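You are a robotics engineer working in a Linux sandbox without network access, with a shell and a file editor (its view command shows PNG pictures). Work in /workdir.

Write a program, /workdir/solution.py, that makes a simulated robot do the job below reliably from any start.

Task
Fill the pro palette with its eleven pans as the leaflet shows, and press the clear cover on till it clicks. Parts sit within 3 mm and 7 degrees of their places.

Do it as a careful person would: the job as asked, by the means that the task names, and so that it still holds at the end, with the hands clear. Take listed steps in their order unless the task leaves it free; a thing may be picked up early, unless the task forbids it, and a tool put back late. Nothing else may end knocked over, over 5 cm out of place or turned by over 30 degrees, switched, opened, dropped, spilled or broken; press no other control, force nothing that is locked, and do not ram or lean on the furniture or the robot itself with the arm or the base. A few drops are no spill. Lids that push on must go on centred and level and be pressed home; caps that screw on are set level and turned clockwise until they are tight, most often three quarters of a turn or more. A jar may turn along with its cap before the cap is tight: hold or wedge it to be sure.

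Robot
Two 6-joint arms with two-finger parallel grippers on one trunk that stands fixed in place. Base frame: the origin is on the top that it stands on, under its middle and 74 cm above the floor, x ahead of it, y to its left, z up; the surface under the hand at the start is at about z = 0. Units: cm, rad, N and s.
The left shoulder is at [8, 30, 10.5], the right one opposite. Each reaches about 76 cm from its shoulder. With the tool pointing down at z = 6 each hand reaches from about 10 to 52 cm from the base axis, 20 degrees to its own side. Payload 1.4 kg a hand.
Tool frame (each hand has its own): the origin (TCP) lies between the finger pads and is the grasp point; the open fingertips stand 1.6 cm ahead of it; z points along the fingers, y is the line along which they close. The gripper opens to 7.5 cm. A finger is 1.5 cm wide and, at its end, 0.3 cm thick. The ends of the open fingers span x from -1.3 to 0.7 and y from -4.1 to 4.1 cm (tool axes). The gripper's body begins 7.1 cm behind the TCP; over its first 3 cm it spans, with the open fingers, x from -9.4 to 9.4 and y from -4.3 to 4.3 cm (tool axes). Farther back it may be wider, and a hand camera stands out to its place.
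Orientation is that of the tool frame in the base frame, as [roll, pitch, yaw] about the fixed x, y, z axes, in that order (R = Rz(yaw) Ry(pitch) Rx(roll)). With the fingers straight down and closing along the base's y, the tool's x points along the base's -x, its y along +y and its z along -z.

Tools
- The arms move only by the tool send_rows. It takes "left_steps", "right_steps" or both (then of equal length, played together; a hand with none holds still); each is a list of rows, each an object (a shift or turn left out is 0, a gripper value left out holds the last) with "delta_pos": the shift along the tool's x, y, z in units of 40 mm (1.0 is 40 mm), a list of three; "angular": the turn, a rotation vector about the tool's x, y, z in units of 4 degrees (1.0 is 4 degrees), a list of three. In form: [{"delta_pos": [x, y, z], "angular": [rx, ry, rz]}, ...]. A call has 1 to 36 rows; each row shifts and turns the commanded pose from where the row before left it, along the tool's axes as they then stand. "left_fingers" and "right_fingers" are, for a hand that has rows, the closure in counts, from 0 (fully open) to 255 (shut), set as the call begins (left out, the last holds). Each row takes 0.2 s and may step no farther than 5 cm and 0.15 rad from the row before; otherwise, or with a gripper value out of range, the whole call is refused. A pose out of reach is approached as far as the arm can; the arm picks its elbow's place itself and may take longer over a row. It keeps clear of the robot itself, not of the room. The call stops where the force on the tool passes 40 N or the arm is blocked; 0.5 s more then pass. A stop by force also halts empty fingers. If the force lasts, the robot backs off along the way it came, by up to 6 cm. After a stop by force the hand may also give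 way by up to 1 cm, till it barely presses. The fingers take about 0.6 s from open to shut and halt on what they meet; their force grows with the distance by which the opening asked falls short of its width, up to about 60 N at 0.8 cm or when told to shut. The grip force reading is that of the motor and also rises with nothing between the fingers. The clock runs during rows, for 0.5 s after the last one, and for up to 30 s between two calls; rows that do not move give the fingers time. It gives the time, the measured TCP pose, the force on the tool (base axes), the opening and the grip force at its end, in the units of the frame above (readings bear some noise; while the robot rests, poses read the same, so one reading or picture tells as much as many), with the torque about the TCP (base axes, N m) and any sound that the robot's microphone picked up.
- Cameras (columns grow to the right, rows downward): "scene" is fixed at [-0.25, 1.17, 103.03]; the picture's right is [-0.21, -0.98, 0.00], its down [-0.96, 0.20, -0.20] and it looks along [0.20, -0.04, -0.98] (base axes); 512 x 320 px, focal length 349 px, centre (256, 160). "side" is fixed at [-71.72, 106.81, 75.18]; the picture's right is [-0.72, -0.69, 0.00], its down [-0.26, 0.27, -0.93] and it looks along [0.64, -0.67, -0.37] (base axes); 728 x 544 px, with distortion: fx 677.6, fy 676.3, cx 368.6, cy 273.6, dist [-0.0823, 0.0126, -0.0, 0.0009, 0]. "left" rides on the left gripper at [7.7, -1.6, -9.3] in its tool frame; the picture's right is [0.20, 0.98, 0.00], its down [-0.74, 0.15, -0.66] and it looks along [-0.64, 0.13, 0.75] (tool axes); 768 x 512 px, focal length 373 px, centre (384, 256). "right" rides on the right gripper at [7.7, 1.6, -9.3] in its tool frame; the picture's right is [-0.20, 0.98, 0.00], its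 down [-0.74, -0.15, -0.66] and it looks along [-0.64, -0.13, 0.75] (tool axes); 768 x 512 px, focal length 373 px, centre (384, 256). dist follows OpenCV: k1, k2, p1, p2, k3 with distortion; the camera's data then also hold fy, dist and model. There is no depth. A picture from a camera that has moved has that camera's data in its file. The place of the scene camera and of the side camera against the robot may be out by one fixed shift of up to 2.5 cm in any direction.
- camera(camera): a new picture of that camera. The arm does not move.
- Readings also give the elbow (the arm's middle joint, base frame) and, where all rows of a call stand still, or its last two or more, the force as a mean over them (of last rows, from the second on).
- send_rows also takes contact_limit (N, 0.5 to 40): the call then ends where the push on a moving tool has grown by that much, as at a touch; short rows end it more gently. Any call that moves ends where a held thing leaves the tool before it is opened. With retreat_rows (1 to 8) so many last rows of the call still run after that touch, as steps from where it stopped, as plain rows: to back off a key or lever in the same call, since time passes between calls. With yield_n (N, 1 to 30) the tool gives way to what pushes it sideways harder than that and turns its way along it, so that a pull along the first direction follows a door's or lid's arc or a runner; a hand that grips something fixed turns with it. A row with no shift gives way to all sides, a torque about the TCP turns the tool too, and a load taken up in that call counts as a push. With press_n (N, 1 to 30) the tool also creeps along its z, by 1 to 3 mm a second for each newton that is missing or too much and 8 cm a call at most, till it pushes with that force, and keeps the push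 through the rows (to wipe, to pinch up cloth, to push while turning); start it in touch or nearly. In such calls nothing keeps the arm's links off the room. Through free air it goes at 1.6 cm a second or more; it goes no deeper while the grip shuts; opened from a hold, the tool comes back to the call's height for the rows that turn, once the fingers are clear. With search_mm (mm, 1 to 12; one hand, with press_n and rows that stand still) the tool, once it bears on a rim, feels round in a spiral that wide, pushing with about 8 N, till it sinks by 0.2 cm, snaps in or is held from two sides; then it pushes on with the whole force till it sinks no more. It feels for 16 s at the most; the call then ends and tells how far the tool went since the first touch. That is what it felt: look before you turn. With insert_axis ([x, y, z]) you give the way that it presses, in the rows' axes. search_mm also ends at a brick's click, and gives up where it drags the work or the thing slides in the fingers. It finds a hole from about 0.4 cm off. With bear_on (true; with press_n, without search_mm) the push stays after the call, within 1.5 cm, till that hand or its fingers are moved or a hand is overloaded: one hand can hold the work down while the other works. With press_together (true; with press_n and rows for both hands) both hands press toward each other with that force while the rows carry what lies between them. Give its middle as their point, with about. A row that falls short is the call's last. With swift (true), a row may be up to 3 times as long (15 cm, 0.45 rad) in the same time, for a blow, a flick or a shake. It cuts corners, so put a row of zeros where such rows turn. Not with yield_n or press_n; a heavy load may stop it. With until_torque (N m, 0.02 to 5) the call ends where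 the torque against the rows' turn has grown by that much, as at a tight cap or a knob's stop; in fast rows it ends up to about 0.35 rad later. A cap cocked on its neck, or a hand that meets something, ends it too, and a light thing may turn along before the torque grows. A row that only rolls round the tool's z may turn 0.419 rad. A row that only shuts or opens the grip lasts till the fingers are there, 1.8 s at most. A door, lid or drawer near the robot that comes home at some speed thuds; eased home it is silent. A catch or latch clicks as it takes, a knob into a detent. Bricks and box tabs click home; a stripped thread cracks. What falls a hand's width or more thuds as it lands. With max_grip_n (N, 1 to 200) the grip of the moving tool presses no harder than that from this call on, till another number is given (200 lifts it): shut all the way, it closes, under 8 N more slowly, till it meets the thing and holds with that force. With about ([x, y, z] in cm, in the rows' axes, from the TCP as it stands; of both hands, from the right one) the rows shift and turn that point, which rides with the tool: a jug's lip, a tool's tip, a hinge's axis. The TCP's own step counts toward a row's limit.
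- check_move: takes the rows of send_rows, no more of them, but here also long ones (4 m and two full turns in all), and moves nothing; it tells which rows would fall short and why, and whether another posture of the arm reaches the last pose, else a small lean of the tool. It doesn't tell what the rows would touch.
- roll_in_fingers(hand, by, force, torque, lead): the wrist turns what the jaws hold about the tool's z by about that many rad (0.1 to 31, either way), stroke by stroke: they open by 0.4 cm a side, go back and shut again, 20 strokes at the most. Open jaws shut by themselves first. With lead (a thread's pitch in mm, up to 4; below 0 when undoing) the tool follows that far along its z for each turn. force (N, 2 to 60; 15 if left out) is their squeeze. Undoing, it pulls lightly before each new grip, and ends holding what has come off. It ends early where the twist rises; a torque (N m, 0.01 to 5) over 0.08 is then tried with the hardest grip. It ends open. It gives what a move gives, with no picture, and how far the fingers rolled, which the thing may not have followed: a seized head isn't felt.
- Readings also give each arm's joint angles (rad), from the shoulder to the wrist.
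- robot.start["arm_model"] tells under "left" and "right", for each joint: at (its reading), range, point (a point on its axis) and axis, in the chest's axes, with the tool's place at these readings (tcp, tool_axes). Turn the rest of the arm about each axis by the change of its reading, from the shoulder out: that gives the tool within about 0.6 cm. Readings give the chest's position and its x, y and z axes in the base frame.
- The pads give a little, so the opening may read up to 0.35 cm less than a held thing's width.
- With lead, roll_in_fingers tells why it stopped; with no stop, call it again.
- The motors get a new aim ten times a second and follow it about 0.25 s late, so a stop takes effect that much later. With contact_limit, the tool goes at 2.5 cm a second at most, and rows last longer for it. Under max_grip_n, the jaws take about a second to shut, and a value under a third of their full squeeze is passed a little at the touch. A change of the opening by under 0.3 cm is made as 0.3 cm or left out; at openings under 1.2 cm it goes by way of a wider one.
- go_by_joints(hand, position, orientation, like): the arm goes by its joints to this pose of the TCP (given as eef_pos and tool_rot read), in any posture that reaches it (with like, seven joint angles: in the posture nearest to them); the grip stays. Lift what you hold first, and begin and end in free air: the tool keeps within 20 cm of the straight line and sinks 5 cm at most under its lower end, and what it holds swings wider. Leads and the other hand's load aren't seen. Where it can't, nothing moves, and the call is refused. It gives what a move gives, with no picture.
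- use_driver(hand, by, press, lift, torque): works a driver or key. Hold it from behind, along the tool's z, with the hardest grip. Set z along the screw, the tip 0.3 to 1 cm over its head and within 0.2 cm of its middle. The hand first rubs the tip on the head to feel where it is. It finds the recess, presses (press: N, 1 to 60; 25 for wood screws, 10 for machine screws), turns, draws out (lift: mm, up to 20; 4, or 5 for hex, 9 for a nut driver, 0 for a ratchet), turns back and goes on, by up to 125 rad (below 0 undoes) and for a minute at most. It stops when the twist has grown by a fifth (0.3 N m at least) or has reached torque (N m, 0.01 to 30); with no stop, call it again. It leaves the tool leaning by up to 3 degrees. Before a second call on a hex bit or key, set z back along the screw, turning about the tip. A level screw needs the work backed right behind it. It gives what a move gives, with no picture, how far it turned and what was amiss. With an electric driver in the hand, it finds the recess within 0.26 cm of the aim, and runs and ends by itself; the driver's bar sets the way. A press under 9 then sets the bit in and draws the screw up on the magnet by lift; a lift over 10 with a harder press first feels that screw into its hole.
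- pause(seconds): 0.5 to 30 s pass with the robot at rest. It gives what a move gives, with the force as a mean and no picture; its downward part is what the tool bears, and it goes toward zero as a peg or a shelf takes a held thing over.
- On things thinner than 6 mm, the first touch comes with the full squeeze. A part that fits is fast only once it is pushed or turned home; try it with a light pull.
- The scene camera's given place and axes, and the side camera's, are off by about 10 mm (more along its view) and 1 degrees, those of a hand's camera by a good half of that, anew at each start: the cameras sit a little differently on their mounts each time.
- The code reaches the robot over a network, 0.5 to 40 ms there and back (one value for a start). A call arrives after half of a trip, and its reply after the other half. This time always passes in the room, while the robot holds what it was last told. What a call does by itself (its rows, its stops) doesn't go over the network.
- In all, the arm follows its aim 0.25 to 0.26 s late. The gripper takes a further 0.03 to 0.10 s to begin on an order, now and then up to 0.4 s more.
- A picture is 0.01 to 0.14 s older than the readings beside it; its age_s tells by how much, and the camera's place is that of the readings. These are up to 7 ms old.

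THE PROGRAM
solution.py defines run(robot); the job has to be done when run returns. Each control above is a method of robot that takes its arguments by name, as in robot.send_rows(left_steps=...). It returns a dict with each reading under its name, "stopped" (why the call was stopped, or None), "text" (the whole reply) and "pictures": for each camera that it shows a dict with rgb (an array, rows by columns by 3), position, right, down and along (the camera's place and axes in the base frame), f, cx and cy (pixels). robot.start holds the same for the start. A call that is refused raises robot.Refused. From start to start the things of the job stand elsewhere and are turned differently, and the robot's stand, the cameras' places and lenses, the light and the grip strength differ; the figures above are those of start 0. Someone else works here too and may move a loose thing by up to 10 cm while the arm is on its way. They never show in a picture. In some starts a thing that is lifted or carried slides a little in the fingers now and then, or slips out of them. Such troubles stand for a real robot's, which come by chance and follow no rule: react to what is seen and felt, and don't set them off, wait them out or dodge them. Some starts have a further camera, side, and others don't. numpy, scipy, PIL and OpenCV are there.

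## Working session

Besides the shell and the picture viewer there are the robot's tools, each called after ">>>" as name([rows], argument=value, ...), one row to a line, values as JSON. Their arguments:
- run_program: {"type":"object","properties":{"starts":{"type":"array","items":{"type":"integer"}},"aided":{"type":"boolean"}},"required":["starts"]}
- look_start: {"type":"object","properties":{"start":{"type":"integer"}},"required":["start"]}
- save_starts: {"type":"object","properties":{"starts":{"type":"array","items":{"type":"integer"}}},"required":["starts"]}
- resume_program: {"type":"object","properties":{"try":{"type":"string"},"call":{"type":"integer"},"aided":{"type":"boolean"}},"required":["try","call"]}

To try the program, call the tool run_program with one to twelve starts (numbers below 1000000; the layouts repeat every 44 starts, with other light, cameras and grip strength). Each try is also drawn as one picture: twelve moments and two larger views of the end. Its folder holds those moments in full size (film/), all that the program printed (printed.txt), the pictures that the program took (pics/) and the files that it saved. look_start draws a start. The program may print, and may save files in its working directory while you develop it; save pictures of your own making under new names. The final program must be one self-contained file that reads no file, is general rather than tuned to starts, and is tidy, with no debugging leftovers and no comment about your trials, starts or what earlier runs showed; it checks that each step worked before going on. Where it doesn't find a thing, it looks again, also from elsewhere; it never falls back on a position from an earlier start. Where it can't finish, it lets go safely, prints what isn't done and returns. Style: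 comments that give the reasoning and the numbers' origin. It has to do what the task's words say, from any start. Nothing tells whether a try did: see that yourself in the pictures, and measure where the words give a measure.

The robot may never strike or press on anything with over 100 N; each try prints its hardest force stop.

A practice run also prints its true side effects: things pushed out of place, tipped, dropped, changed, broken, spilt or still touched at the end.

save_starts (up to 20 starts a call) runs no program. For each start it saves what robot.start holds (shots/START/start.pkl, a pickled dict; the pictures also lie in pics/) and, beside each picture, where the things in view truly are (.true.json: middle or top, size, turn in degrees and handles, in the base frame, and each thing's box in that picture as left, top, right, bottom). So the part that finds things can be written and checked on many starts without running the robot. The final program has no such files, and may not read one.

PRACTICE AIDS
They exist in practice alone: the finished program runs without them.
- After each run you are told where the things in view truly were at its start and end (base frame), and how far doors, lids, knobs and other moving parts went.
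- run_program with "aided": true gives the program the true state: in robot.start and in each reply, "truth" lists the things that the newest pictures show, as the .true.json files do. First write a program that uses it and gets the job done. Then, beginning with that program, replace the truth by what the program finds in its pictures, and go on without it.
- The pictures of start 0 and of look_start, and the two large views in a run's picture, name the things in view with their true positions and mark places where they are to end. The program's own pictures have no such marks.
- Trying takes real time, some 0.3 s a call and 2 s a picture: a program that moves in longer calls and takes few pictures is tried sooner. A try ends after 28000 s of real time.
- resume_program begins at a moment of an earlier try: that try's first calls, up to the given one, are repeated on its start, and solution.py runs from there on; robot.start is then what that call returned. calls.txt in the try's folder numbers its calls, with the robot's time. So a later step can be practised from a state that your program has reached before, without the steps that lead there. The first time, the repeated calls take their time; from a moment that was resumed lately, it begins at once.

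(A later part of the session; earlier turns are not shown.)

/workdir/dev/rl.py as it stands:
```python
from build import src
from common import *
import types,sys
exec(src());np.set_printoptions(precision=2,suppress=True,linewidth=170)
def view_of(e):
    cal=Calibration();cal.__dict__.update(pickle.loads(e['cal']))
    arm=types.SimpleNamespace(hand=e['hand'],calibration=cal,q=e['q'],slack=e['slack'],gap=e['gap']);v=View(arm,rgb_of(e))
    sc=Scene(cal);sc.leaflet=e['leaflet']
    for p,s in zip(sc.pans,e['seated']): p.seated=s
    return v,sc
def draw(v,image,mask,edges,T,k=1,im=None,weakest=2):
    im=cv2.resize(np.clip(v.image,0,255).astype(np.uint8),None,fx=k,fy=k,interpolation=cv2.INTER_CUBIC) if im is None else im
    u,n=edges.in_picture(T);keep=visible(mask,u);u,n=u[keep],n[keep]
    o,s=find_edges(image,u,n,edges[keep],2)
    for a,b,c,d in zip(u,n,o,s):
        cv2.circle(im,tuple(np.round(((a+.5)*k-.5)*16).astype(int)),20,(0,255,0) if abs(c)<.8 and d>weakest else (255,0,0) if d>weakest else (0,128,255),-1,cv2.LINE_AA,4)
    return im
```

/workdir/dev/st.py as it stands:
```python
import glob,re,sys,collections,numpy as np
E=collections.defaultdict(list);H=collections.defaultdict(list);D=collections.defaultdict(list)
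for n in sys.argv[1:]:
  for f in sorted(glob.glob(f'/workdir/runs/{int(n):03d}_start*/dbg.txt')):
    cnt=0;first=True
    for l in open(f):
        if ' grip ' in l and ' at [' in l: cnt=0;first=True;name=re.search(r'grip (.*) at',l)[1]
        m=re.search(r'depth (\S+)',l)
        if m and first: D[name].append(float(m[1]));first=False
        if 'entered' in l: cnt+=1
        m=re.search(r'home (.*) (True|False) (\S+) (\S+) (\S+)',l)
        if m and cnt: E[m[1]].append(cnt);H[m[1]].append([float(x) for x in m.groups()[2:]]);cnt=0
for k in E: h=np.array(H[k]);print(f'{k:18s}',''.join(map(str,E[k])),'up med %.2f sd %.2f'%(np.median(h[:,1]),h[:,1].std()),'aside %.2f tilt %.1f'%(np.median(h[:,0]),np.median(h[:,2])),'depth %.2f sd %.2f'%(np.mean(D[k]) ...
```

>>> run_program(starts=[100,101,102,103,104,105,106,107,108,109,110,111], aided=true)

```text
start 100: the program ran to its end; ended at 590 s after 310 calls; force stops 0; side effects: none; picture: runs/026_start100/film.png
truly, at the start (base frame, cm): face powder pan middle [43.0, -4.7, 1.5], turned 16.0 degrees; contour pan middle [9.8, -1.2, 0.7], turned -8.0 degrees; highlighter pan middle [41.4, -21.7, 1.5], turned -90.0 degrees; red lip pan middle [8.2, 7.7, 0.7], turned 11.0 degrees; pink lip pan middle [44.5, -40.6, 1.5], turned -179.0 degrees; orange lip pan middle [46.4, 5.6, 1.2], turned 32.0 degrees; teal shadow pan middle [44.4, -32.4, 1.5], turned 111.0 degrees; purple shadow pan middle [37.9, 13.0, 0.7], turned -97.0 degrees; green shadow pan middle [28.7, 15.8, 0.7], turned -49.0 degrees; blue shadow pan middle [19.7, 8.8, 1.1], turned -63.0 degrees; yellow shadow pan middle [34.5, 2.6, 1.5], turned -152.0 degrees; palette cover middle [24.4, -45.4, 2.4], turned 17.0 degrees; beige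 work board middle [31.6, -20.5, 0.7], turned -90.0 degrees; pro palette middle [26.6, -20.5, 1.8], turned -90.0 degrees; palette leaflet middle [59.3, -24.0, 13.3], turned -87.0 degrees
truly, at the end (base frame, cm): face powder pan middle [29.5, -14.2, 2.9], turned 33.0 degrees; contour pan middle [30.6, -20.7, 2.9], turned -90.0 degrees; highlighter pan middle [30.6, -26.9, 2.9], turned -90.0 degrees; red lip pan middle [26.6, -19.5, 2.9], turned -90.0 degrees; pink lip pan middle [26.6, -23.8, 2.9], turned -90.0 degrees; orange lip pan middle [26.6, -28.1, 2.9], turned 0.0 degrees; teal shadow pan middle [22.3, -12.9, 2.9], turned -142.0 degrees; purple shadow pan middle [22.4, -16.7, 2.9], turned -156.0 degrees; green shadow pan middle [22.4, -20.5, 2.9], turned -168.0 degrees; blue shadow pan middle [22.5, -24.3, 2.9], turned -79.0 degrees; yellow shadow pan middle [22.4, -28.1, 2.9], turned -120.0 degrees; palette cover middle [26.6, -20.5, 3.9], turned 90.0 degrees; pro palette middle [26.6, -20.5, 1.8], turned -90.0 degrees; beige work board middle [31.6, -20.5, 0.7], turned -90.0 degrees; palette leaflet middle [59.3, -24.0, 13.3], turned -87.0 degrees
[310] The palette is filled and its cover has clicked on.
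[310] cpu 41 pictures 71

start 101: the program ran to its end; ended at 609 s after 322 calls; force stops 0; side effects: none; picture: runs/026_start101/film.png
truly, at the start (base frame, cm): face powder pan middle [35.5, 2.4, 1.5], turned -37.0 degrees; contour pan middle [41.4, -13.0, 1.5], turned -90.0 degrees; highlighter pan middle [40.5, -22.1, 1.5], turned -173.0 degrees; red lip pan middle [16.9, 8.7, 1.1], turned -1.0 degrees; pink lip pan middle [45.3, -34.5, 1.5], turned 178.0 degrees; orange lip pan middle [51.6, 7.9, 0.7], turned -179.0 degrees; teal shadow pan middle [37.5, 12.1, 0.7], turned -35.0 degrees; purple shadow pan middle [22.8, 10.4, 0.7], turned 13.0 degrees; green shadow pan middle [31.8, 14.5, 0.7], turned 16.0 degrees; blue shadow pan middle [26.5, 0.1, 1.5], turned -36.0 degrees; yellow shadow pan middle [28.1, -7.1, 1.5], turned -3.0 degrees; palette cover middle [31.6, -40.5, 2.5], turned -180.0 degrees; beige work board middle [31.6, -20.5, 0.7], turned -90.0 degrees; pro palette middle [26.6, -20.5, 1.8], turned -90.0 degrees; palette leaflet middle [58.9, -20.4, 13.3], turned -89.0 degrees
truly, at the end (base frame, cm): face powder pan middle [29.5, -14.2, 2.9], turned -21.0 degrees; contour pan middle [30.7, -20.7, 2.9], turned -90.0 degrees; highlighter pan middle [30.7, -26.9, 2.9], turned 90.0 degrees; red lip pan middle [26.6, -19.5, 2.9], turned -90.0 degrees; pink lip pan middle [26.6, -23.8, 2.9], turned -90.0 degrees; orange lip pan middle [26.6, -28.0, 2.9], turned 0.0 degrees; teal shadow pan middle [22.4, -12.8, 2.9], turned -66.0 degrees; purple shadow pan middle [22.4, -16.7, 2.9], turned -77.0 degrees; green shadow pan middle [22.4, -20.5, 2.9], turned -87.0 degrees; blue shadow pan middle [22.4, -24.3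, 2.9], turned -36.0 degrees; yellow shadow pan middle [22.3, -28.1, 2.9], turned -48.0 degrees; palette cover middle [26.6, -20.5, 3.9], turned -90.0 degrees; pro palette middle [26.6, -20.5, 1.8], turned -90.0 degrees; beige work board middle [31.6, -20.5, 0.7], turned -90.0 degrees; palette leaflet middle [58.9, -20.4, 13.3], turned -89.0 degrees
[152] Setback: the fingers missed the green shadow pan
[322] The palette is filled and its cover has clicked on.
[322] cpu 37 pictures 73

start 102: the program ran to its end; ended at 585 s after 309 calls; force stops 0; side effects: none; picture: runs/026_start102/film.png
truly, at the start (base frame, cm): face powder pan middle [47.2, 16.6, 0.7], turned 174.0 degrees; contour pan middle [23.8, 21.2, 0.7], turned 77.0 degrees; highlighter pan middle [38.9, -17.0, 1.5], turned 93.0 degrees; red lip pan middle [39.2, -5.8, 1.5], turned 86.0 degrees; pink lip pan middle [43.8, -5.8, 1.5], turned -149.0 degrees; orange lip pan middle [49.7, 8.9, 0.7], turned -147.0 degrees; teal shadow pan middle [15.4, 6.5, 0.7], turned -45.0 degrees; purple shadow pan middle [30.9, 1.0, 1.5], turned -176.0 degrees; green shadow pan middle [44.2, -13.6, 1.5], turned -93.0 degrees; blue shadow pan middle [43.6, 3.1, 1.5], turned -97.0 degrees; yellow shadow pan middle [8.1, 6.4, 0.7], turned -107.0 degrees; palette cover middle [28.3, -38.9, 2.5], turned -158.0 degrees; beige work board middle [31.6, -15.5, 0.7], turned -90.0 degrees; palette leaflet middle [57.8, -17.1, 13.3], turned -90.0 degrees; pro palette middle [26.6, -15.5, 1.8], turned -90.0 degrees
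truly, at the end (base frame, cm): face powder pan middle [29.5, -9.2, 2.9], turned 143.0 degrees; contour pan middle [30.7, -15.7, 2.9], turned 90.0 degrees; highlighter pan middle [30.7, -21.9, 2.9], turned 90.0 degrees; red lip pan middle [26.6, -14.5, 2.9], turned 90.0 degrees; pink lip pan middle [26.6, -18.8, 2.9], turned 90.0 degrees; orange lip pan middle [26.6, -23.1, 2.9], turned 90.0 degrees; teal shadow pan middle [22.3, -7.9, 2.9], turned -30.0 degrees; purple shadow pan middle [22.4, -11.7, 2.9], turned -176.0 degrees; green shadow pan middle [22.4, -15.5, 2.9], turned -123.0 degrees; blue shadow pan middle [22.4, -19.4, 2.9], turned 38.0 degrees; yellow shadow pan middle [22.3, -23.1, 2.9], turned 177.0 degrees; palette cover middle [26.6, -15.5, 3.9], turned -90.0 degrees; pro palette middle [26.6, -15.5, 1.8], turned -90.0 degrees; beige work board middle [31.6, -15.5, 0.7], turned -90.0 degrees; palette leaflet middle [57.8, -17.1, 13.3], turned -90.0 degrees
[309] The palette is filled and its cover has clicked on.
[309] cpu 34 pictures 67

start 103: the program ran to its end; ended at 540 s after 279 calls; force stops 0; side effects: none; picture: runs/026_start103/film.png
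truly, at the start (base frame, cm): face powder pan middle [42.4, -2.7, 1.5], turned -178.0 degrees; contour pan middle [42.3, -10.0, 1.5], turned -134.0 degrees; highlighter pan middle [41.4, -21.7, 1.5], turned -90.0 degrees; red lip pan middle [49.2, 9.1, 0.7], turned 43.0 degrees; pink lip pan middle [39.0, -33.7, 1.5], turned -80.0 degrees; orange lip pan middle [37.4, 14.3, 0.7], turned -127.0 degrees; teal shadow pan middle [30.7, -4.9, 1.5], turned -49.0 degrees; purple shadow pan middle [29.1, 8.0, 1.3], turned -103.0 degrees; green shadow pan middle [22.2, -2.1, 1.5], turned -65.0 degrees; blue shadow pan middle [11.0, 0.4, 0.7], turned -122.0 degrees; yellow shadow pan middle [16.5, -3.0, 1.1], turned -141.0 degrees; palette cover middle [25.6, -42.8, 2.5], turned 94.0 degrees; beige work board middle [31.6, -20.5, 0.7], turned -90.0 degrees; pro palette middle [26.6, -20.5, 1.8], turned -90.0 degrees; palette leaflet middle [59.1, -21.3, 13.3], turned -87.0 degrees
truly, at the end (base frame, cm): face powder pan middle [29.5, -14.2, 2.9], turned 106.0 degrees; contour pan middle [30.7, -20.7, 2.9], turned -90.0 degrees; highlighter pan middle [30.7, -26.9, 2.9], turned -90.0 degrees; red lip pan middle [26.6, -19.6, 2.9], turned -90.0 degrees; pink lip pan middle [26.6, -23.8, 2.9], turned -90.0 degrees; orange lip pan middle [26.5, -28.1, 2.9], turned 90.0 degrees; teal shadow pan middle [22.4, -13.0, 2.9], turned -50.0 degrees; purple shadow pan middle [22.4, -16.7, 2.9], turned -163.0 degrees; green shadow pan middle [22.3, -20.5, 2.9], turned -95.0 degrees; blue shadow pan middle [22.4, -24.3, 2.9], turned -152.0 degrees; yellow shadow pan middle [22.4, -28.1, 2.9], turned 125.0 degrees; palette cover middle [26.6, -20.5, 3.9], turned 90.0 degrees;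 pro palette middle [26.6, -20.5, 1.8], turned -90.0 degrees; beige work board middle [31.6, -20.5, 0.7], turned -90.0 degrees; palette leaflet middle [59.1, -21.3, 13.3], turned -87.0 degrees
[279] The palette is filled and its cover has clicked on.
[279] cpu 37 pictures 68

start 104: the program ran to its end; ended at 680 s after 344 calls; force stops 0; side effects: none; picture: runs/026_start104/film.png
truly, at the start (base frame, cm): face powder pan middle [41.4, 6.5, 1.5], turned -90.0 degrees; contour pan middle [25.5, 12.7, 1.5], turned 148.0 degrees; highlighter pan middle [39.9, -11.6, 1.5], turned -169.0 degrees; red lip pan middle [40.0, 16.5, 1.5], turned 156.0 degrees; pink lip pan middle [36.6, -17.4, 1.5], turned -81.0 degrees; orange lip pan middle [47.4, 17.0, 1.1], turned -61.0 degrees; teal shadow pan middle [40.0, 21.9, 0.7], turned 120.0 degrees; purple shadow pan middle [17.3, 20.6, 0.7], turned 86.0 degrees; green shadow pan middle [10.4, 10.2, 0.7], turned -174.0 degrees; blue shadow pan middle [34.7, 2.9, 1.5], turned -17.0 degrees; yellow shadow pan middle [30.4, 25.0, 0.7], turned 26.0 degrees; palette cover middle [34.2, -34.6, 2.5], turned -38.0 degrees; beige work board middle [31.6, -10.5, 0.7], turned -90.0 degrees; palette leaflet middle [59.1, -13.0, 13.3], turned -90.0 degrees; pro palette middle [26.6, -10.5, 1.8], turned -90.0 degrees
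truly, at the end (base frame, cm): face powder pan middle [29.6, -4.2, 2.9], turned 135.0 degrees; contour pan middle [30.7, -10.7, 2.9], turned 90.0 degrees; highlighter pan middle [30.7, -16.9, 2.9], turned 90.0 degrees; red lip pan middle [26.6, -9.5, 2.9], turned 90.0 degrees; pink lip pan middle [26.6, -13.8, 2.9], turned -90.0 degrees; orange lip pan middle [26.6, -18.1, 2.9], turned 90.0 degrees; teal shadow pan middle [22.4, -2.9, 2.9], turned 76.0 degrees; purple shadow pan middle [22.4, -6.7, 2.9], turned 41.0 degrees; green shadow pan middle [22.4, -10.5, 2.9], turned -117.0 degrees; blue shadow pan middle [22.3, -14.3, 2.9], turned -18.0 degrees; yellow shadow pan middle [22.4, -18.1, 2.9], turned -95.0 degrees; palette cover middle [26.6, -10.5, 3.9], turned -90.0 degrees; pro palette middle [26.6, -10.5, 1.8], turned -90.0 degrees; beige work board middle [31.6, -10.5, 0.7], turned -90.0 degrees; palette leaflet middle [59.1, -13.0, 13.3], turned -90.0 degrees
[344] The palette is filled and its cover has clicked on.
[344] cpu 40 pictures 80

start 105: the program ran to its end; ended at 489 s after 266 calls; force stops 0; side effects: none; picture: runs/026_start105/film.png
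truly, at the start (base frame, cm): face powder pan middle [38.3, 14.0, 0.7], turned -119.0 degrees; contour pan middle [41.4, -14.2, 1.5], turned -134.0 degrees; highlighter pan middle [39.1, -24.2, 1.5], turned 19.0 degrees; red lip pan middle [40.5, 0.1, 1.5], turned 42.0 degrees; pink lip pan middle [24.4, -42.4, 1.5], turned -50.0 degrees; orange lip pan middle [9.7, 11.4, 0.7], turned 112.0 degrees; teal shadow pan middle [38.1, -6.3, 1.5], turned -136.0 degrees; purple shadow pan middle [13.2, -4.3, 0.7], turned 1.0 degrees; green shadow pan middle [43.6, -31.5, 1.5], turned 29.0 degrees; blue shadow pan middle [20.6, 3.9, 1.5], turned -60.0 degrees; yellow shadow pan middle [23.5, 12.5, 0.7], turned 120.0 degrees; palette cover middle [36.4, -46.5, 2.5], turned 94.0 degrees; beige work board middle [31.6, -20.5, 0.7], turned -90.0 degrees; pro palette middle [26.6, -20.5, 1.8], turned -90.0 degrees; palette leaflet middle [58.9, -21.7, 13.3], turned -93.0 degrees
truly, at the end (base frame, cm): face powder pan middle [29.5, -14.2, 2.9], turned 166.0 degrees; contour pan middle [30.6, -20.7, 2.9], turned -90.0 degrees; highlighter pan middle [30.7, -26.9, 2.9], turned 90.0 degrees; red lip pan middle [26.6, -19.5, 2.9], turned 0.0 degrees; pink lip pan middle [26.6, -23.7, 2.9], turned 0.0 degrees; orange lip pan middle [26.6, -28.1, 2.9], turned 90.0 degrees; teal shadow pan middle [22.4, -12.9, 2.9], turned -136.0 degrees; purple shadow pan middle [22.3, -16.7, 2.9], turned -44.0 degrees; green shadow pan middle [22.3, -20.5, 2.9], turned 119.0 degrees; blue shadow pan middle [22.4, -24.2, 2.9], turned -75.0 degrees; yellow shadow pan middle [22.4, -28.1, 2.9], turned 135.0 degrees; palette cover middle [26.6, -20.5, 3.9], turned 90.0 degrees; pro palette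 middle [26.6, -20.5, 1.8], turned -90.0 degrees; beige work board middle [31.6, -20.5, 0.7], turned -90.0 degrees; palette leaflet middle [58.9, -21.7, 13.3], turned -93.0 degrees
[266] The palette is filled and its cover has clicked on.
[266] cpu 30 pictures 65

start 106: the program ran to its end; ended at 614 s after 311 calls; force stops 0; side effects: none; picture: runs/026_start106/film.png
truly, at the start (base frame, cm): face powder pan middle [41.4, -3.5, 1.5], turned -90.0 degrees; contour pan middle [55.0, 8.2, 0.7], turned 71.0 degrees; highlighter pan middle [36.7, -21.6, 1.5], turned 73.0 degrees; red lip pan middle [31.3, 15.5, 0.7], turned -101.0 degrees; pink lip pan middle [16.7, -28.9, 1.2], turned 118.0 degrees; orange lip pan middle [37.5, 15.9, 0.7], turned -64.0 degrees; teal shadow pan middle [16.5, 0.5, 1.1], turned 0.0 degrees; purple shadow pan middle [10.9, 2.2, 0.7], turned 159.0 degrees; green shadow pan middle [29.1, 3.0, 1.5], turned -100.0 degrees; blue shadow pan middle [22.6, 1.8, 1.5], turned -176.0 degrees; yellow shadow pan middle [34.3, 5.2, 1.5], turned -42.0 degrees; palette cover middle [32.8, -48.4, 2.5], turned 75.0 degrees; beige work board middle [31.6, -20.5, 0.7], turned -90.0 degrees; pro palette middle [26.6, -20.5, 1.8], turned -90.0 degrees; palette leaflet middle [58.9, -20.4, 13.3], turned -87.0 degrees
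truly, at the end (base frame, cm): face powder pan middle [29.6, -14.2, 2.9], turned 180.0 degrees; contour pan middle [30.7, -20.8, 2.9], turned -90.0 degrees; highlighter pan middle [30.6, -26.9, 2.9], turned 90.0 degrees; red lip pan middle [26.6, -19.5, 2.9], turned 90.0 degrees; pink lip pan middle [26.6, -23.8, 2.9], turned -90.0 degrees; orange lip pan middle [26.6, -28.1, 2.9], turned 180.0 degrees; teal shadow pan middle [22.4, -13.0, 2.9], turned -47.0 degrees; purple shadow pan middle [22.4, -16.8, 2.9], turned 113.0 degrees; green shadow pan middle [22.4, -20.6, 2.9], turned -146.0 degrees; blue shadow pan middle [22.3, -24.3, 2.9], turned 123.0 degrees; yellow shadow pan middle [22.4, -28.1, 2.9], turned -28.0 degrees; palette cover middle [26.6, -20.5, 3.9], turned 90.0 degrees; pro palette middle [26.6, -20.5, 1.8], turned -90.0 degrees; beige work board middle [31.6, -20.5, 0.7], turned -90.0 degrees; palette leaflet middle [58.9, -20.4, 13.3], turned -87.0 degrees
[311] The palette is filled and its cover has clicked on.
[311] cpu 40 pictures 71

start 107: the program ran to its end; ended at 598 s after 323 calls; force stops 0; side effects: none; picture: runs/026_start107/film.png
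truly, at the start (base frame, cm): face powder pan middle [41.7, 10.2, 1.5], turned -93.0 degrees; contour pan middle [43.2, -21.5, 1.5], turned 44.0 degrees; highlighter pan middle [41.4, -11.7, 1.5], turned -90.0 degrees; red lip pan middle [39.1, 2.8, 1.5], turned 122.0 degrees; pink lip pan middle [36.2, -18.8, 1.5], turned -4.0 degrees; orange lip pan middle [11.4, 5.4, 0.7], turned 170.0 degrees; teal shadow pan middle [32.4, 8.6, 1.5], turned -89.0 degrees; purple shadow pan middle [32.4, 26.7, 0.7], turned -49.0 degrees; green shadow pan middle [40.2, -5.0, 1.5], turned 151.0 degrees; blue shadow pan middle [52.5, 18.9, 0.7], turned 12.0 degrees; yellow shadow pan middle [18.0, 23.9, 0.7], turned -111.0 degrees; palette cover middle [24.3, -33.0, 2.5], turned -157.0 degrees; beige work board middle [31.6, -10.5, 0.7], turned -90.0 degrees; pro palette middle [26.6, -10.5, 1.8], turned -90.0 degrees; palette leaflet middle [57.6, -8.0, 13.3], turned -91.0 degrees; press bridge middle [28.1, 19.3, -31.6], turned -90.0 degrees
truly, at the end (base frame, cm): face powder pan middle [29.6, -4.2, 2.9], turned -90.0 degrees; contour pan middle [30.7, -10.7, 2.9], turned 90.0 degrees; highlighter pan middle [30.7, -16.9, 2.9], turned -89.0 degrees; red lip pan middle [26.6, -9.5, 2.9], turned 0.0 degrees; pink lip pan middle [26.6, -13.7, 2.9], turned 0.0 degrees; orange lip pan middle [26.6, -18.1, 2.9], turned 90.0 degrees; teal shadow pan middle [22.4, -2.9, 2.9], turned -101.0 degrees; purple shadow pan middle [22.4, -6.6, 2.9], turned -121.0 degrees; green shadow pan middle [22.4, -10.5, 2.9], turned 110.0 degrees; blue shadow pan middle [22.4, -14.3, 2.9], turned -74.0 degrees; yellow shadow pan middle [22.4, -18.1, 2.9], turned 118.0 degrees; palette cover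 middle [26.6, -10.5, 3.9], turned -90.0 degrees; pro palette middle [26.6, -10.5, 1.8], turned -90.0 degrees; beige work board middle [31.6, -10.5, 0.7], turned -90.0 degrees; palette leaflet middle [57.6, -8.0, 13.3], turned -91.0 degrees
[323] The palette is filled and its cover has clicked on.
[323] cpu 43 pictures 79

start 108: the program ran to its end; ended at 632 s after 339 calls; force stops 0; side effects: none; picture: runs/026_start108/film.png
truly, at the start (base frame, cm): face powder pan middle [41.5, 1.9, 1.5], turned 151.0 degrees; contour pan middle [32.3, -2.5, 1.5], turned 144.0 degrees; highlighter pan middle [37.0, -21.6, 1.5], turned 0.0 degrees; red lip pan middle [34.1, 8.1, 1.3], turned 35.0 degrees; pink lip pan middle [44.2, -35.7, 1.5], turned -122.0 degrees; orange lip pan middle [51.8, 3.3, 0.7], turned 114.0 degrees; teal shadow pan middle [36.0, 18.8, 0.7], turned 154.0 degrees; purple shadow pan middle [27.2, 11.6, 0.7], turned 53.0 degrees; green shadow pan middle [20.2, -4.4, 1.5], turned 145.0 degrees; blue shadow pan middle [13.8, 14.9, 0.7], turned 106.0 degrees; yellow shadow pan middle [42.6, -16.9, 1.5], turned -7.0 degrees; palette cover middle [25.8, -44.9, 2.5], turned 134.0 degrees; beige work board middle [31.6, -20.5, 0.7], turned -90.0 degrees; pro palette middle [26.6, -20.5, 1.8], turned -90.0 degrees; palette leaflet middle [59.2, -24.7, 13.3], turned -91.0 degrees
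truly, at the end (base frame, cm): face powder pan middle [29.6, -14.2, 2.9], turned -103.0 degrees; contour pan middle [30.7, -20.8, 2.9], turned 90.0 degrees; highlighter pan middle [30.7, -27.0, 2.9], turned 90.0 degrees; red lip pan middle [26.7, -19.6, 2.9], turned 0.0 degrees; pink lip pan middle [26.6, -23.9, 2.9], turned 180.0 degrees; orange lip pan middle [26.6, -28.1, 2.9], turned 90.0 degrees; teal shadow pan middle [22.4, -12.9, 2.9], turned 110.0 degrees; purple shadow pan middle [22.4, -16.7, 2.9], turned 69.0 degrees; green shadow pan middle [22.4, -20.5, 2.9], turned 100.0 degrees; blue shadow pan middle [22.4, -24.3, 2.9], turned -178.0 degrees; yellow shadow pan middle [22.3, -28.1, 2.9], turned 9.0 degrees; palette cover middle [26.6, -20.5, 3.9], turned 90.0 degrees; pro palette middle [26.6, -20.5, 1.8], turned -90.0 degrees; beige work board middle [31.6, -20.5, 0.7], turned -90.0 degrees; palette leaflet middle [59.2, -24.7, 13.3], turned -91.0 degrees
[339] The palette is filled and its cover has clicked on.
[339] cpu 36 pictures 71

start 109: the program ran to its end; ended at 594 s after 308 calls; force stops 0; side effects: none; picture: runs/026_start109/film.png
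truly, at the start (base frame, cm): face powder pan middle [37.2, 18.5, 0.7], turned -174.0 degrees; contour pan middle [13.1, 10.3, 0.7], turned -103.0 degrees; highlighter pan middle [37.6, -23.5, 1.5], turned -35.0 degrees; red lip pan middle [41.7, -7.4, 1.5], turned 18.0 degrees; pink lip pan middle [27.0, -1.6, 1.5], turned -13.0 degrees; orange lip pan middle [21.2, -3.2, 1.5], turned 180.0 degrees; teal shadow pan middle [44.3, -20.2, 1.5], turned 65.0 degrees; purple shadow pan middle [13.8, -1.0, 0.7], turned 62.0 degrees; green shadow pan middle [28.1, 14.3, 0.7], turned -17.0 degrees; blue shadow pan middle [19.8, 16.4, 0.7], turned -113.0 degrees; yellow shadow pan middle [41.4, -0.7, 1.5], turned 30.0 degrees; palette cover middle [33.9, -43.7, 2.5], turned -47.0 degrees; beige work board middle [31.6, -20.5, 0.7], turned -90.0 degrees; pro palette middle [26.6, -20.5, 1.8], turned -90.0 degrees; palette leaflet middle [59.2, -17.4, 13.3], turned -87.0 degrees
truly, at the end (base frame, cm): face powder pan middle [29.6, -14.3, 2.9], turned 82.0 degrees; contour pan middle [30.7, -20.7, 2.9], turned -90.0 degrees; highlighter pan middle [30.7, -26.9, 2.9], turned -90.0 degrees; red lip pan middle [26.6, -19.5, 2.9], turned 1.0 degrees; pink lip pan middle [26.6, -23.8, 2.9], turned 180.0 degrees; orange lip pan middle [26.6, -28.1, 2.9], turned 90.0 degrees; teal shadow pan middle [22.4, -13.0, 2.9], turned 36.0 degrees; purple shadow pan middle [22.3, -16.7, 2.9], turned 17.0 degrees; green shadow pan middle [22.4, -20.5, 2.9], turned -76.0 degrees; blue shadow pan middle [22.4, -24.3, 2.9], turned 142.0 degrees; yellow shadow pan middle [22.4, -28.1, 2.9], turned -14.0 degrees; palette cover middle [26.6, -20.5, 3.9], turned -90.0 degrees; pro palette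 middle [26.6, -20.5, 1.8], turned -90.0 degrees; beige work board middle [31.6, -20.5, 0.7], turned -90.0 degrees; palette leaflet middle [59.2, -17.4, 13.3], turned -87.0 degrees
[308] The palette is filled and its cover has clicked on.
[308] cpu 43 pictures 73

start 110: the program ran to its end; ended at 693 s after 367 calls; force stops 0; side effects: none; picture: runs/026_start110/film.png
truly, at the start (base frame, cm): face powder pan middle [39.0, -1.8, 1.5], turned 73.0 degrees; contour pan middle [28.2, 5.3, 1.5], turned 148.0 degrees; highlighter pan middle [39.1, -13.7, 1.5], turned 141.0 degrees; red lip pan middle [37.5, 18.3, 1.2], turned 101.0 degrees; pink lip pan middle [37.9, 9.3, 1.5], turned -140.0 degrees; orange lip pan middle [42.4, 25.1, 0.7], turned 9.0 degrees; teal shadow pan middle [16.5, 10.4, 1.1], turned -33.0 degrees; purple shadow pan middle [23.6, 21.4, 0.7], turned 101.0 degrees; green shadow pan middle [29.5, 13.6, 1.5], turned 145.0 degrees; blue shadow pan middle [9.5, 11.8, 0.7], turned -22.0 degrees; yellow shadow pan middle [28.2, 23.6, 0.7], turned -95.0 degrees; palette cover middle [26.1, -38.7, 2.3], turned 166.0 degrees; beige work board middle [31.6, -10.5, 0.7], turned -90.0 degrees; pro palette middle [26.6, -10.5, 1.8], turned -90.0 degrees; palette leaflet middle [59.6, -11.5, 13.3], turned -88.0 degrees
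truly, at the end (base frame, cm): face powder pan middle [29.6, -4.2, 2.9], turned 74.0 degrees; contour pan middle [30.7, -10.7, 2.9], turned 90.0 degrees; highlighter pan middle [30.7, -16.9, 2.9], turned 90.0 degrees; red lip pan middle [26.6, -9.5, 2.9], turned 0.0 degrees; pink lip pan middle [26.6, -13.8, 2.9], turned 90.0 degrees; orange lip pan middle [26.6, -18.1, 2.9], turned 180.0 degrees; teal shadow pan middle [22.4, -2.8, 2.9], turned -13.0 degrees; purple shadow pan middle [22.4, -6.7, 2.9], turned 71.0 degrees; green shadow pan middle [22.4, -10.5, 2.9], turned 55.0 degrees; blue shadow pan middle [22.4, -14.3, 2.9], turned 9.0 degrees; yellow shadow pan middle [22.4, -18.1, 2.9], turned 162.0 degrees; palette cover middle [26.6, -10.5, 3.9], turned -90.0 degrees; pro palette middle [26.6, -10.5, 1.8], turned -90.0 degrees; beige work board middle [31.6, -10.5, 0.7], turned -90.0 degrees; palette leaflet middle [59.6, -11.5, 13.3], turned -88.0 degrees
[367] The palette is filled and its cover has clicked on.
[367] cpu 41 pictures 82

start 111: the program ran to its end; ended at 609 s after 316 calls; force stops 0; side effects: none; picture: runs/026_start111/film.png
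truly, at the start (base frame, cm): face powder pan middle [41.8, 11.9, 0.7], turned 97.0 degrees; contour pan middle [41.4, -13.0, 1.5], turned -90.0 degrees; highlighter pan middle [38.4, -23.2, 1.5], turned -160.0 degrees; red lip pan middle [17.9, 6.4, 1.5], turned -118.0 degrees; pink lip pan middle [41.4, -29.3, 1.5], turned -90.0 degrees; orange lip pan middle [56.9, 5.2, 0.7], turned 120.0 degrees; teal shadow pan middle [36.1, -3.2, 1.5], turned -108.0 degrees; purple shadow pan middle [18.3, 15.2, 0.7], turned -140.0 degrees; green shadow pan middle [35.9, 4.4, 1.5], turned 44.0 degrees; blue shadow pan middle [28.5, 17.1, 0.7], turned 61.0 degrees; yellow shadow pan middle [30.3, -6.2, 1.5], turned -51.0 degrees; palette cover middle [29.9, -45.6, 2.5], turned -95.0 degrees; beige work board middle [31.6, -20.5, 0.7], turned -90.0 degrees; pro palette middle [26.6, -20.5, 1.8], turned -90.0 degrees; palette leaflet middle [58.5, -21.4, 13.3], turned -91.0 degrees
truly, at the end (base frame, cm): face powder pan middle [29.6, -14.2, 2.9], turned 38.0 degrees; contour pan middle [30.7, -20.7, 2.9], turned -90.0 degrees; highlighter pan middle [30.7, -26.9, 2.9], turned -90.0 degrees; red lip pan middle [26.6, -19.5, 2.9], turned -180.0 degrees; pink lip pan middle [26.6, -23.8, 2.9], turned -89.0 degrees; orange lip pan middle [26.6, -28.1, 2.9], turned 90.0 degrees; teal shadow pan middle [22.3, -12.9, 2.9], turned -76.0 degrees; purple shadow pan middle [22.3, -16.7, 2.9], turned 55.0 degrees; green shadow pan middle [22.3, -20.5, 2.9], turned 31.0 degrees; blue shadow pan middle [22.4, -24.3, 2.9], turned -72.0 degrees; yellow shadow pan middle [22.4, -28.1, 2.9], turned -94.0 degrees; palette cover middle [26.6, -20.5, 3.9], turned -90.0 degrees; pro palette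 middle [26.6, -20.5, 1.8], turned -90.0 degrees; beige work board middle [31.6, -20.5, 0.7], turned -90.0 degrees; palette leaflet middle [58.5, -21.4, 13.3], turned -91.0 degrees
[316] The palette is filled and its cover has clicked on.
[316] cpu 44 pictures 76
```

View /workdir/runs/026_start101/film.png

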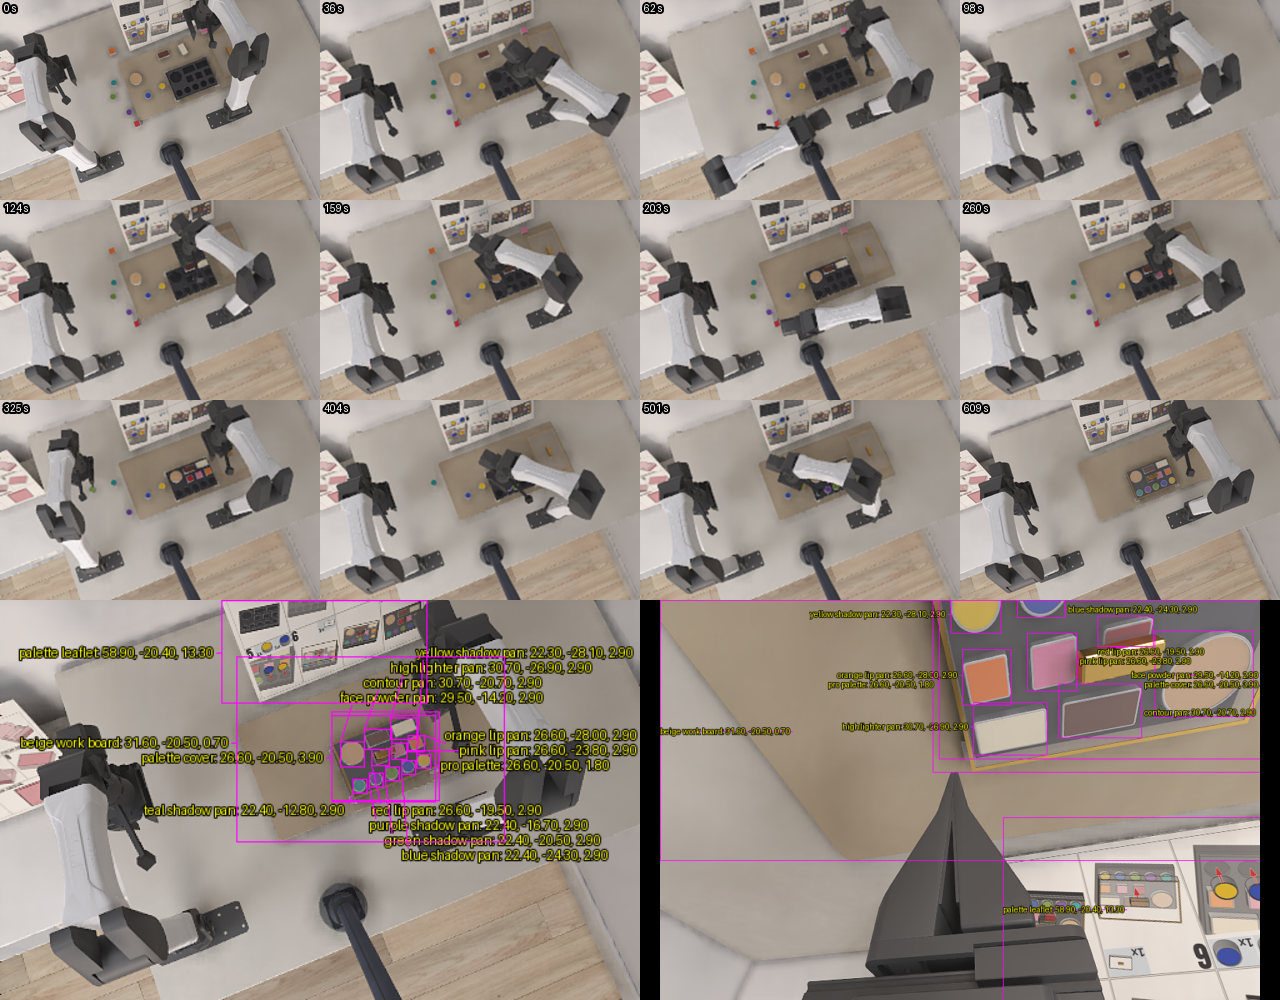

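```bash
cd /workdir/runs && grep -B5 -A6 "missed" 026_start101/dbg.txt | cut -c1-170; cd ../dev; python st.py 26; grep -h press_n ../runs/026_*/dbg.txt | cut -c1-250 | head -30; ls /workdir /workdir/dev
```

```text
[143]       entered red lip pan aside 0.14 up 0.03 stretch 1.000
[146] look 36 r [ 26.3 -19.2   7.2] pal 0.91/444 s1.5 corr 0.08 0.2 
[146]    home red lip pan True 0.06 0.01 0.4 0.1
[146] grip green shadow pan at [31.5 15.1  1.4] tilt 0 left pitch 0 gap 4.4 cost 0.0 relay cpu 24
[149] look 37 l [31.5 15.1  6.6]  - 
[152] !! Setback: the fingers missed the green shadow pan
[154] grip green shadow pan at [31.4 15.2  1.2] tilt 0 left pitch -8 gap 4.4 cost 0.2 relay cpu 25
[156] look 38 l [31.6 15.   6.9]  - 
[156] grip green shadow pan at [37.8 22.6  1.1] tilt 0 left pitch -8 gap 4.4 cost 0.2 relay cpu 26
[158] look 39 l [38.1 22.8  7. ]  - 
[164] look 40 l [12.6 -6.8  8.1] pal 1.00/83 s2.4 corr 0.18 0.3 held d 0.39 4.6 depth 0.68 aside 17.10 up 3.70 tilt 5.1 turn 0.0
[168] grip green shadow pan at [13.1 -6.7  1.4] tilt 0 right pitch 0 gap 4.4 cost 0.0 direct cpu 27
highlighter pan    211111111111 up med 0.01 sd 0.01 aside 0.03 tilt 0.8 depth 0.60 sd 0.12
contour pan        111111111111 up med 0.03 sd 0.01 aside 0.06 tilt 0.2 depth 0.64 sd 0.13
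face powder pan    111111111111 up med -0.04 sd 0.04 aside 0.06 tilt 0.4 depth 0.55 sd 0.14
orange lip pan     111111111111 up med -0.03 sd 0.02 aside 0.04 tilt 0.3 depth 0.65 sd 0.24
pink lip pan       111111111111 up med -0.02 sd 0.02 aside 0.04 tilt 0.6 depth 0.68 sd 0.10
red lip pan        111121111111 up med -0.01 sd 0.02 aside 0.06 tilt 0.3 depth 0.70 sd 0.16
green shadow pan   111121111111 up med 0.03 sd 0.03 aside 0.04 tilt 0.5 depth 0.59 sd 0.14
purple shadow pan  111111121121 up med -0.01 sd 0.04 aside 0.04 tilt 0.5 depth 0.68 sd 0.15
teal shadow pan    131111111151 up med -0.05 sd 0.07 aside 0.05 tilt 0.4 depth 0.65 sd 0.08
yellow shadow pan  111111111111 up med -0.01 sd 0.03 aside 0.04 tilt 0.9 depth 0.76 sd 0.11
blue shadow pan    111111111311 up med 0.03 sd 0.03 aside 0.06 tilt 0.4 depth 0.65 sd 0.20
cover              111111111111 up med -0.03 sd 0.01 aside 0.01 tilt 0.2 depth -0.31 sd 0.17
[303]     send_rows {'press_n': 15} None 
[305]     send_rows {'press_n': 23} None heard: snap
[315]     send_rows {'press_n': 15} None 
[317]     send_rows {'press_n': 23} None heard: snap
[302]     send_rows {'press_n': 15} None 
[304]     send_rows {'press_n': 23} None heard: snap
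[272]     send_rows {'press_n': 15} None 
[274]     send_rows {'press_n': 23} None heard: snap
[339]     send_rows {'press_n': 15} None head pan, tilt: [-0.15, 1.126] | heard: snap
[259]     send_rows {'press_n': 15} None 
[261]     send_rows {'press_n': 23} None heard: snap
[306]     send_rows {'press_n': 15} None heard: snap
[318]     send_rows {'press_n': 15} None heard: snap
[332]     send_rows {'press_n': 15} None 
[334]     send_rows {'press_n': 23} None heard: snap
[301]     send_rows {'press_n': 15} None 
[303]     send_rows {'press_n': 23} None heard: snap
[360]     send_rows {'press_n': 15} None 
[362]     send_rows {'press_n': 23} None heard: snap
[311]     send_rows {'press_n': 15} None heard: snap
/workdir:
dev
pics
runs
shots
solution.py
src
start0

/workdir/dev:
a.png
b.png
ba1.pkl
ba1.py
ba2.pkl
ba2.py
build.py
c.png
common.py
ctl.pkl
dbg.py
e.py
e1.py
e10.py
e11.py
e12.py
e13.py
e14.py
e15.py
e16.py
e2.py
e3.py
e4.py
e5.py
e6.py
e7.py
e8.py
e9.py
ed.py
fing.pkl
fing.py
fing2.py
kf.py
kin.py
lag.py
lib0.py
m0.png
m1.png
m2.png
m3.png
mont.py
mounts.pkl
o1.pkl
o1.txt
o2.pkl
o2.txt
pf.py
pr.sh
q.py
rl.py
st.py
t1.py
t10.py
t11.py
t12.py
t13.py
t14.py
t15.py
t16.py
t17.py
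t18.py
t19.py
t19b.py
t2.py
t20.py
t21.py
t22.py
t23.py
t24.py
t25.py
t26.py
t27.py
t28.py
t29.py
t3.py
t30.py
t31.py
t32.py
t33.py
t34.py
t35.py
t36.py
t37.py
t38.py
t39.py
t4.py
t40.py
t41.py
t42.py
t43.py
t5.py
t6.py
t7.py
t8.py
t9.py
v1.py
v2.py
v3.py
vis0.py
x1.py
x2.py
x3.py
x4.py
x5.py
x6.py
x7.py
x_common.py
```

```bash
cd /workdir/runs && for s in 101 110; do echo == $s; awk '/grip teal/{p=1} p{print} /home teal/{if(p)exit}' 026_start$s/dbg.txt | cut -c1-170; done; awk '/grip blue/{p=1} p{print} /home blue/{if(p)exit}' 026_start109/dbg.txt | cut -c1-170; cat ../dev/t35.py
```

```text
== 101
[208] grip teal shadow pan at [36.9 12.5  0.8] tilt 0 left pitch 8 gap 4.4 cost 0.2 direct cpu 30
[211] look 49 l [36.7 12.7  6.6]  - 
[217] look 50 l [ 22.1 -12.5   8. ] pal 0.94/280 s1.9 corr 0.06 0.2 held d 0.16 1.4 depth 0.63 aside 0.35 up 3.58 tilt 1.0 turn 0.0
[219] look 51 l [ 22.6 -12.2   5. ] pal 0.95/221 s4.2 corr 0.36 0.2 held d 0.02 0.3 depth 0.61 aside 0.24 up 0.64 tilt 0.5 turn 0.0
[225]       trim 3 miss mm [0.3 0. ] height 0.46
[226]       entered teal shadow pan aside 0.12 up 0.59 stretch 1.000
[227] look 52 l [ 22.6 -12.3   5. ] pal 0.95/219 s2.5 corr 0.14 0.2 held d 0.03 0.2 depth 0.63 aside 0.23 up 0.64 tilt 0.3 turn 0.0
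[230] look 53 l [ 22.5 -12.4   5. ] pal 0.94/218 s1.4 corr 0.06 0.1 held d 0.08 0.1 depth 0.58 aside 0.13 up 0.55 tilt 0.4 turn 0.0
[238]       trim 5 miss mm [0.3 0.2] height 0.00
[239]       entered teal shadow pan aside 0.18 up 0.59 stretch 1.005
[240] look 54 l [ 22.4 -12.2   5. ] pal 0.95/212 s1.9 corr 0.11 0.1 held d 0.01 0.6 depth 0.58 aside 0.23 up 0.58 tilt 0.4 turn 0.0
[243] look 55 l [ 22.3 -12.4   5. ] pal 0.94/214 s3.6 corr 0.12 0.2 held d 0.02 0.2 depth 0.57 aside 0.09 up 0.62 tilt 0.2 turn 0.0
[247]       trim 3 miss mm [0.1 0.3] height 0.53
[248]       entered teal shadow pan aside 0.10 up 0.02 stretch 1.006
[251] look 56 l [ 22.4 -12.4   7.3] pal 0.83/298 s1.8 corr 0.06 0.1 
[251]    home teal shadow pan True 0.06 0.00 0.4 0.0
== 110
[235] grip teal shadow pan at [15.4 10.3  2.1] tilt 22 left pitch 0 gap 4.4 cost 0.0 direct cpu 34
[237] look 53 l [13.3 10.3  7.4] pal 0.91/390 s4.8 corr 0.13 0.3 
[243] look 54 l [21.8 -2.9  7.5]  - held d 0.03 0.4 depth 0.65 aside 0.24 up 3.08 tilt 0.3 turn 0.0
[245] look 55 l [21.7 -2.9  5.3] pal 0.97/203 s1.7 corr 0.10 0.1 held d 0.01 0.1 depth 0.64 aside 0.20 up 0.91 tilt 0.5 turn 0.0
[252]       trim 7 miss mm [-0.5  1.6] height 0.21
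[253]       entered teal shadow pan aside 0.04 up 0.25 stretch 1.000
[254] look 56 l [21.5 -2.9  4.7] pal 0.97/164 s1.6 corr 0.04 0.1 held d 0.01 0.3 depth 0.65 aside 0.04 up 0.29 tilt 0.3 turn 0.0
[257] look 57 l [21.4 -3.   5.2] pal 0.98/174 s2.2 corr 0.06 0.1 held d 0.01 0.0 depth 0.66 aside 0.14 up 0.81 tilt 0.3 turn 0.0
[264]       trim 7 miss mm [-0.4 -0.1] height 0.19
[265]       entered teal shadow pan aside 0.08 up 0.52 stretch 1.000
[266] look 58 l [21.4 -2.9  4.9] pal 0.73/171 s9.7 - held d 0.01 0.1 depth 0.65 aside 0.07 up 0.51 tilt 0.2 turn 0.0
[269] look 59 l [21.5 -3.1  5.5] pal 0.95/201 s1.9 corr 0.04 0.1 held d 0.04 0.1 depth 0.68 aside 0.21 up 1.12 tilt 0.6 turn 0.0
[271]       trim 1 miss mm [ 0.3 -0.1] height 0.24
[272]       entered teal shadow pan aside 0.12 up 0.55 stretch 0.997
[273] look 60 l [21.5 -3.   4.9] pal 0.72/181 s10.4 - held d 0.00 0.5 depth 0.68 aside 0.13 up 0.54 tilt 1.0 turn 0.0
[276] look 61 l [21.4 -3.   5.3] pal 0.98/178 s0.9 corr 0.03 0.0 held d 0.00 0.1 depth 0.68 aside 0.19 up 0.93 tilt 0.4 turn 0.0
[277]       trim 1 miss mm [-0.  0.] height 0.28
[278]       entered teal shadow pan aside 0.02 up 0.52 stretch 0.996
[279] look 62 l [21.5 -2.9  4.9] pal 0.74/174 s11.0 - held d 0.01 0.1 depth 0.69 aside 0.01 up 0.53 tilt 0.3 turn 0.0
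[282] look 63 l [21.6 -2.9  5.2] pal 0.96/180 s1.3 corr 0.02 0.1 held d 0.01 0.2 depth 0.70 aside 0.07 up 0.86 tilt 0.7 turn 0.0
[283]       trim 1 miss mm [0.3 0. ] height 0.28
[284]       entered teal shadow pan aside 0.14 up 0.11 stretch 0.994
[287] look 64 l [21.6 -2.9  7. ]  - 
[287]    home teal shadow pan True 0.04 0.05 0.5 0.0
[234] grip blue shadow pan at [20.8 16.5  1.3] tilt 0 right pitch -8 gap 4.4 cost 0.2 direct cpu 39
[237] look 56 r [20.3 16.7  6.8]  - 
[248] look 57 r [ 23.8 -23.8   8. ] pal 0.92/283 s2.5 corr 0.12 0.2 held d 0.57 1.2 depth 0.90 aside 0.38 up 3.89 tilt 1.8 turn 0.0
[250] look 58 r [ 24.  -24.1   5.1] pal 0.89/256 s4.0 corr 0.08 0.2 held d 0.01 0.3 depth 0.90 aside 0.17 up 0.98 tilt 1.5 turn 0.0
[252]       trim 2 miss mm [0.1 0.3] height 0.35
[253]       entered blue shadow pan aside 0.01 up 0.32 stretch 1.000
[254] look 59 r [ 23.8 -24.1   4.5] pal 0.83/236 s9.8 corr 0.11 0.1 held d 0.01 0.0 depth 0.91 aside 0.17 up 0.44 tilt 0.1 turn 0.0
[257] look 60 r [ 24.1 -24.    5. ] pal 0.91/263 s4.3 corr 0.08 0.1 held d 0.01 0.2 depth 0.92 aside 0.27 up 0.98 tilt 1.3 turn 0.0
[260]       trim 3 miss mm [-0.   0.3] height 0.38
[261]       entered blue shadow pan aside 0.04 up 0.38 stretch 1.000
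[262] look 61 r [ 23.9 -24.1   4.5] pal 0.80/237 s7.9 corr 0.08 0.1 held d 0.02 0.1 depth 0.90 aside 0.14 up 0.43 tilt 0.3 turn 0.0
[265] look 62 r [ 24.2 -24.    5. ] pal 0.89/256 s4.4 corr 0.03 0.1 held d 0.00 0.2 depth 0.90 aside 0.32 up 0.90 tilt 1.2 turn 0.0
[269]       trim 4 miss mm [ 0.2 -0.3] height 0.28
[270]       entered blue shadow pan aside 0.03 up 0.35 stretch 1.000
[271] look 63 r [ 23.9 -24.2   4.4] pal 0.87/235 s3.6 corr 0.07 0.2 held d 0.01 0.3 depth 0.90 aside 0.06 up 0.36 tilt 0.1 turn 0.0
[274] look 64 r [ 23.8 -24.2   7. ] pal 0.72/330 s8.5 - 
[274]    home blue shadow pan True 0.12 -0.03 0.4 0.0
from rl import *
n,s=map(int,sys.argv[1].split(':'));L=runlog2(n,s);ims=[]
for i in map(int,sys.argv[2].split(',')):
    e=L[i];v,sc=view_of(e);p=[p for p in sc.pans if p.name==e['held']][0];M=v.calibration.mount(e['hand'])
    f=fit_pan(v,p,inv(M)@e['hold'],.4,.5,.12,(10,6,3,2,2),held=True);h=M@f.pose
    C=np.linalg.inv(f.information+np.eye(6)*1e-3);t=e['truth'][p.name]
    print(i,'logged depth %.2f refit %.2f'%(TIP-e['hold'][2,3],TIP-h[2,3]),'x %.2f'%h[0,3],'match %.2f'%f.match,f.seen,'sd',np.sqrt(np.diag(C))*[1,1,1,57,57,57],'est',(v.camera@f.pose)[:3,3]-[0,0,.7],'true',t['centre'],t['tilt'],t['foot_top_z'])
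    im=draw(v,v.linear,v.mask,Edges(*p.outline(-.155),-chroma(p.colour),ceiling=0),f.pose,2);ims.append(im[220:720,380:1160])
mont(ims,3,'a.png',.6,lab=sys.argv[2].split(','))
```

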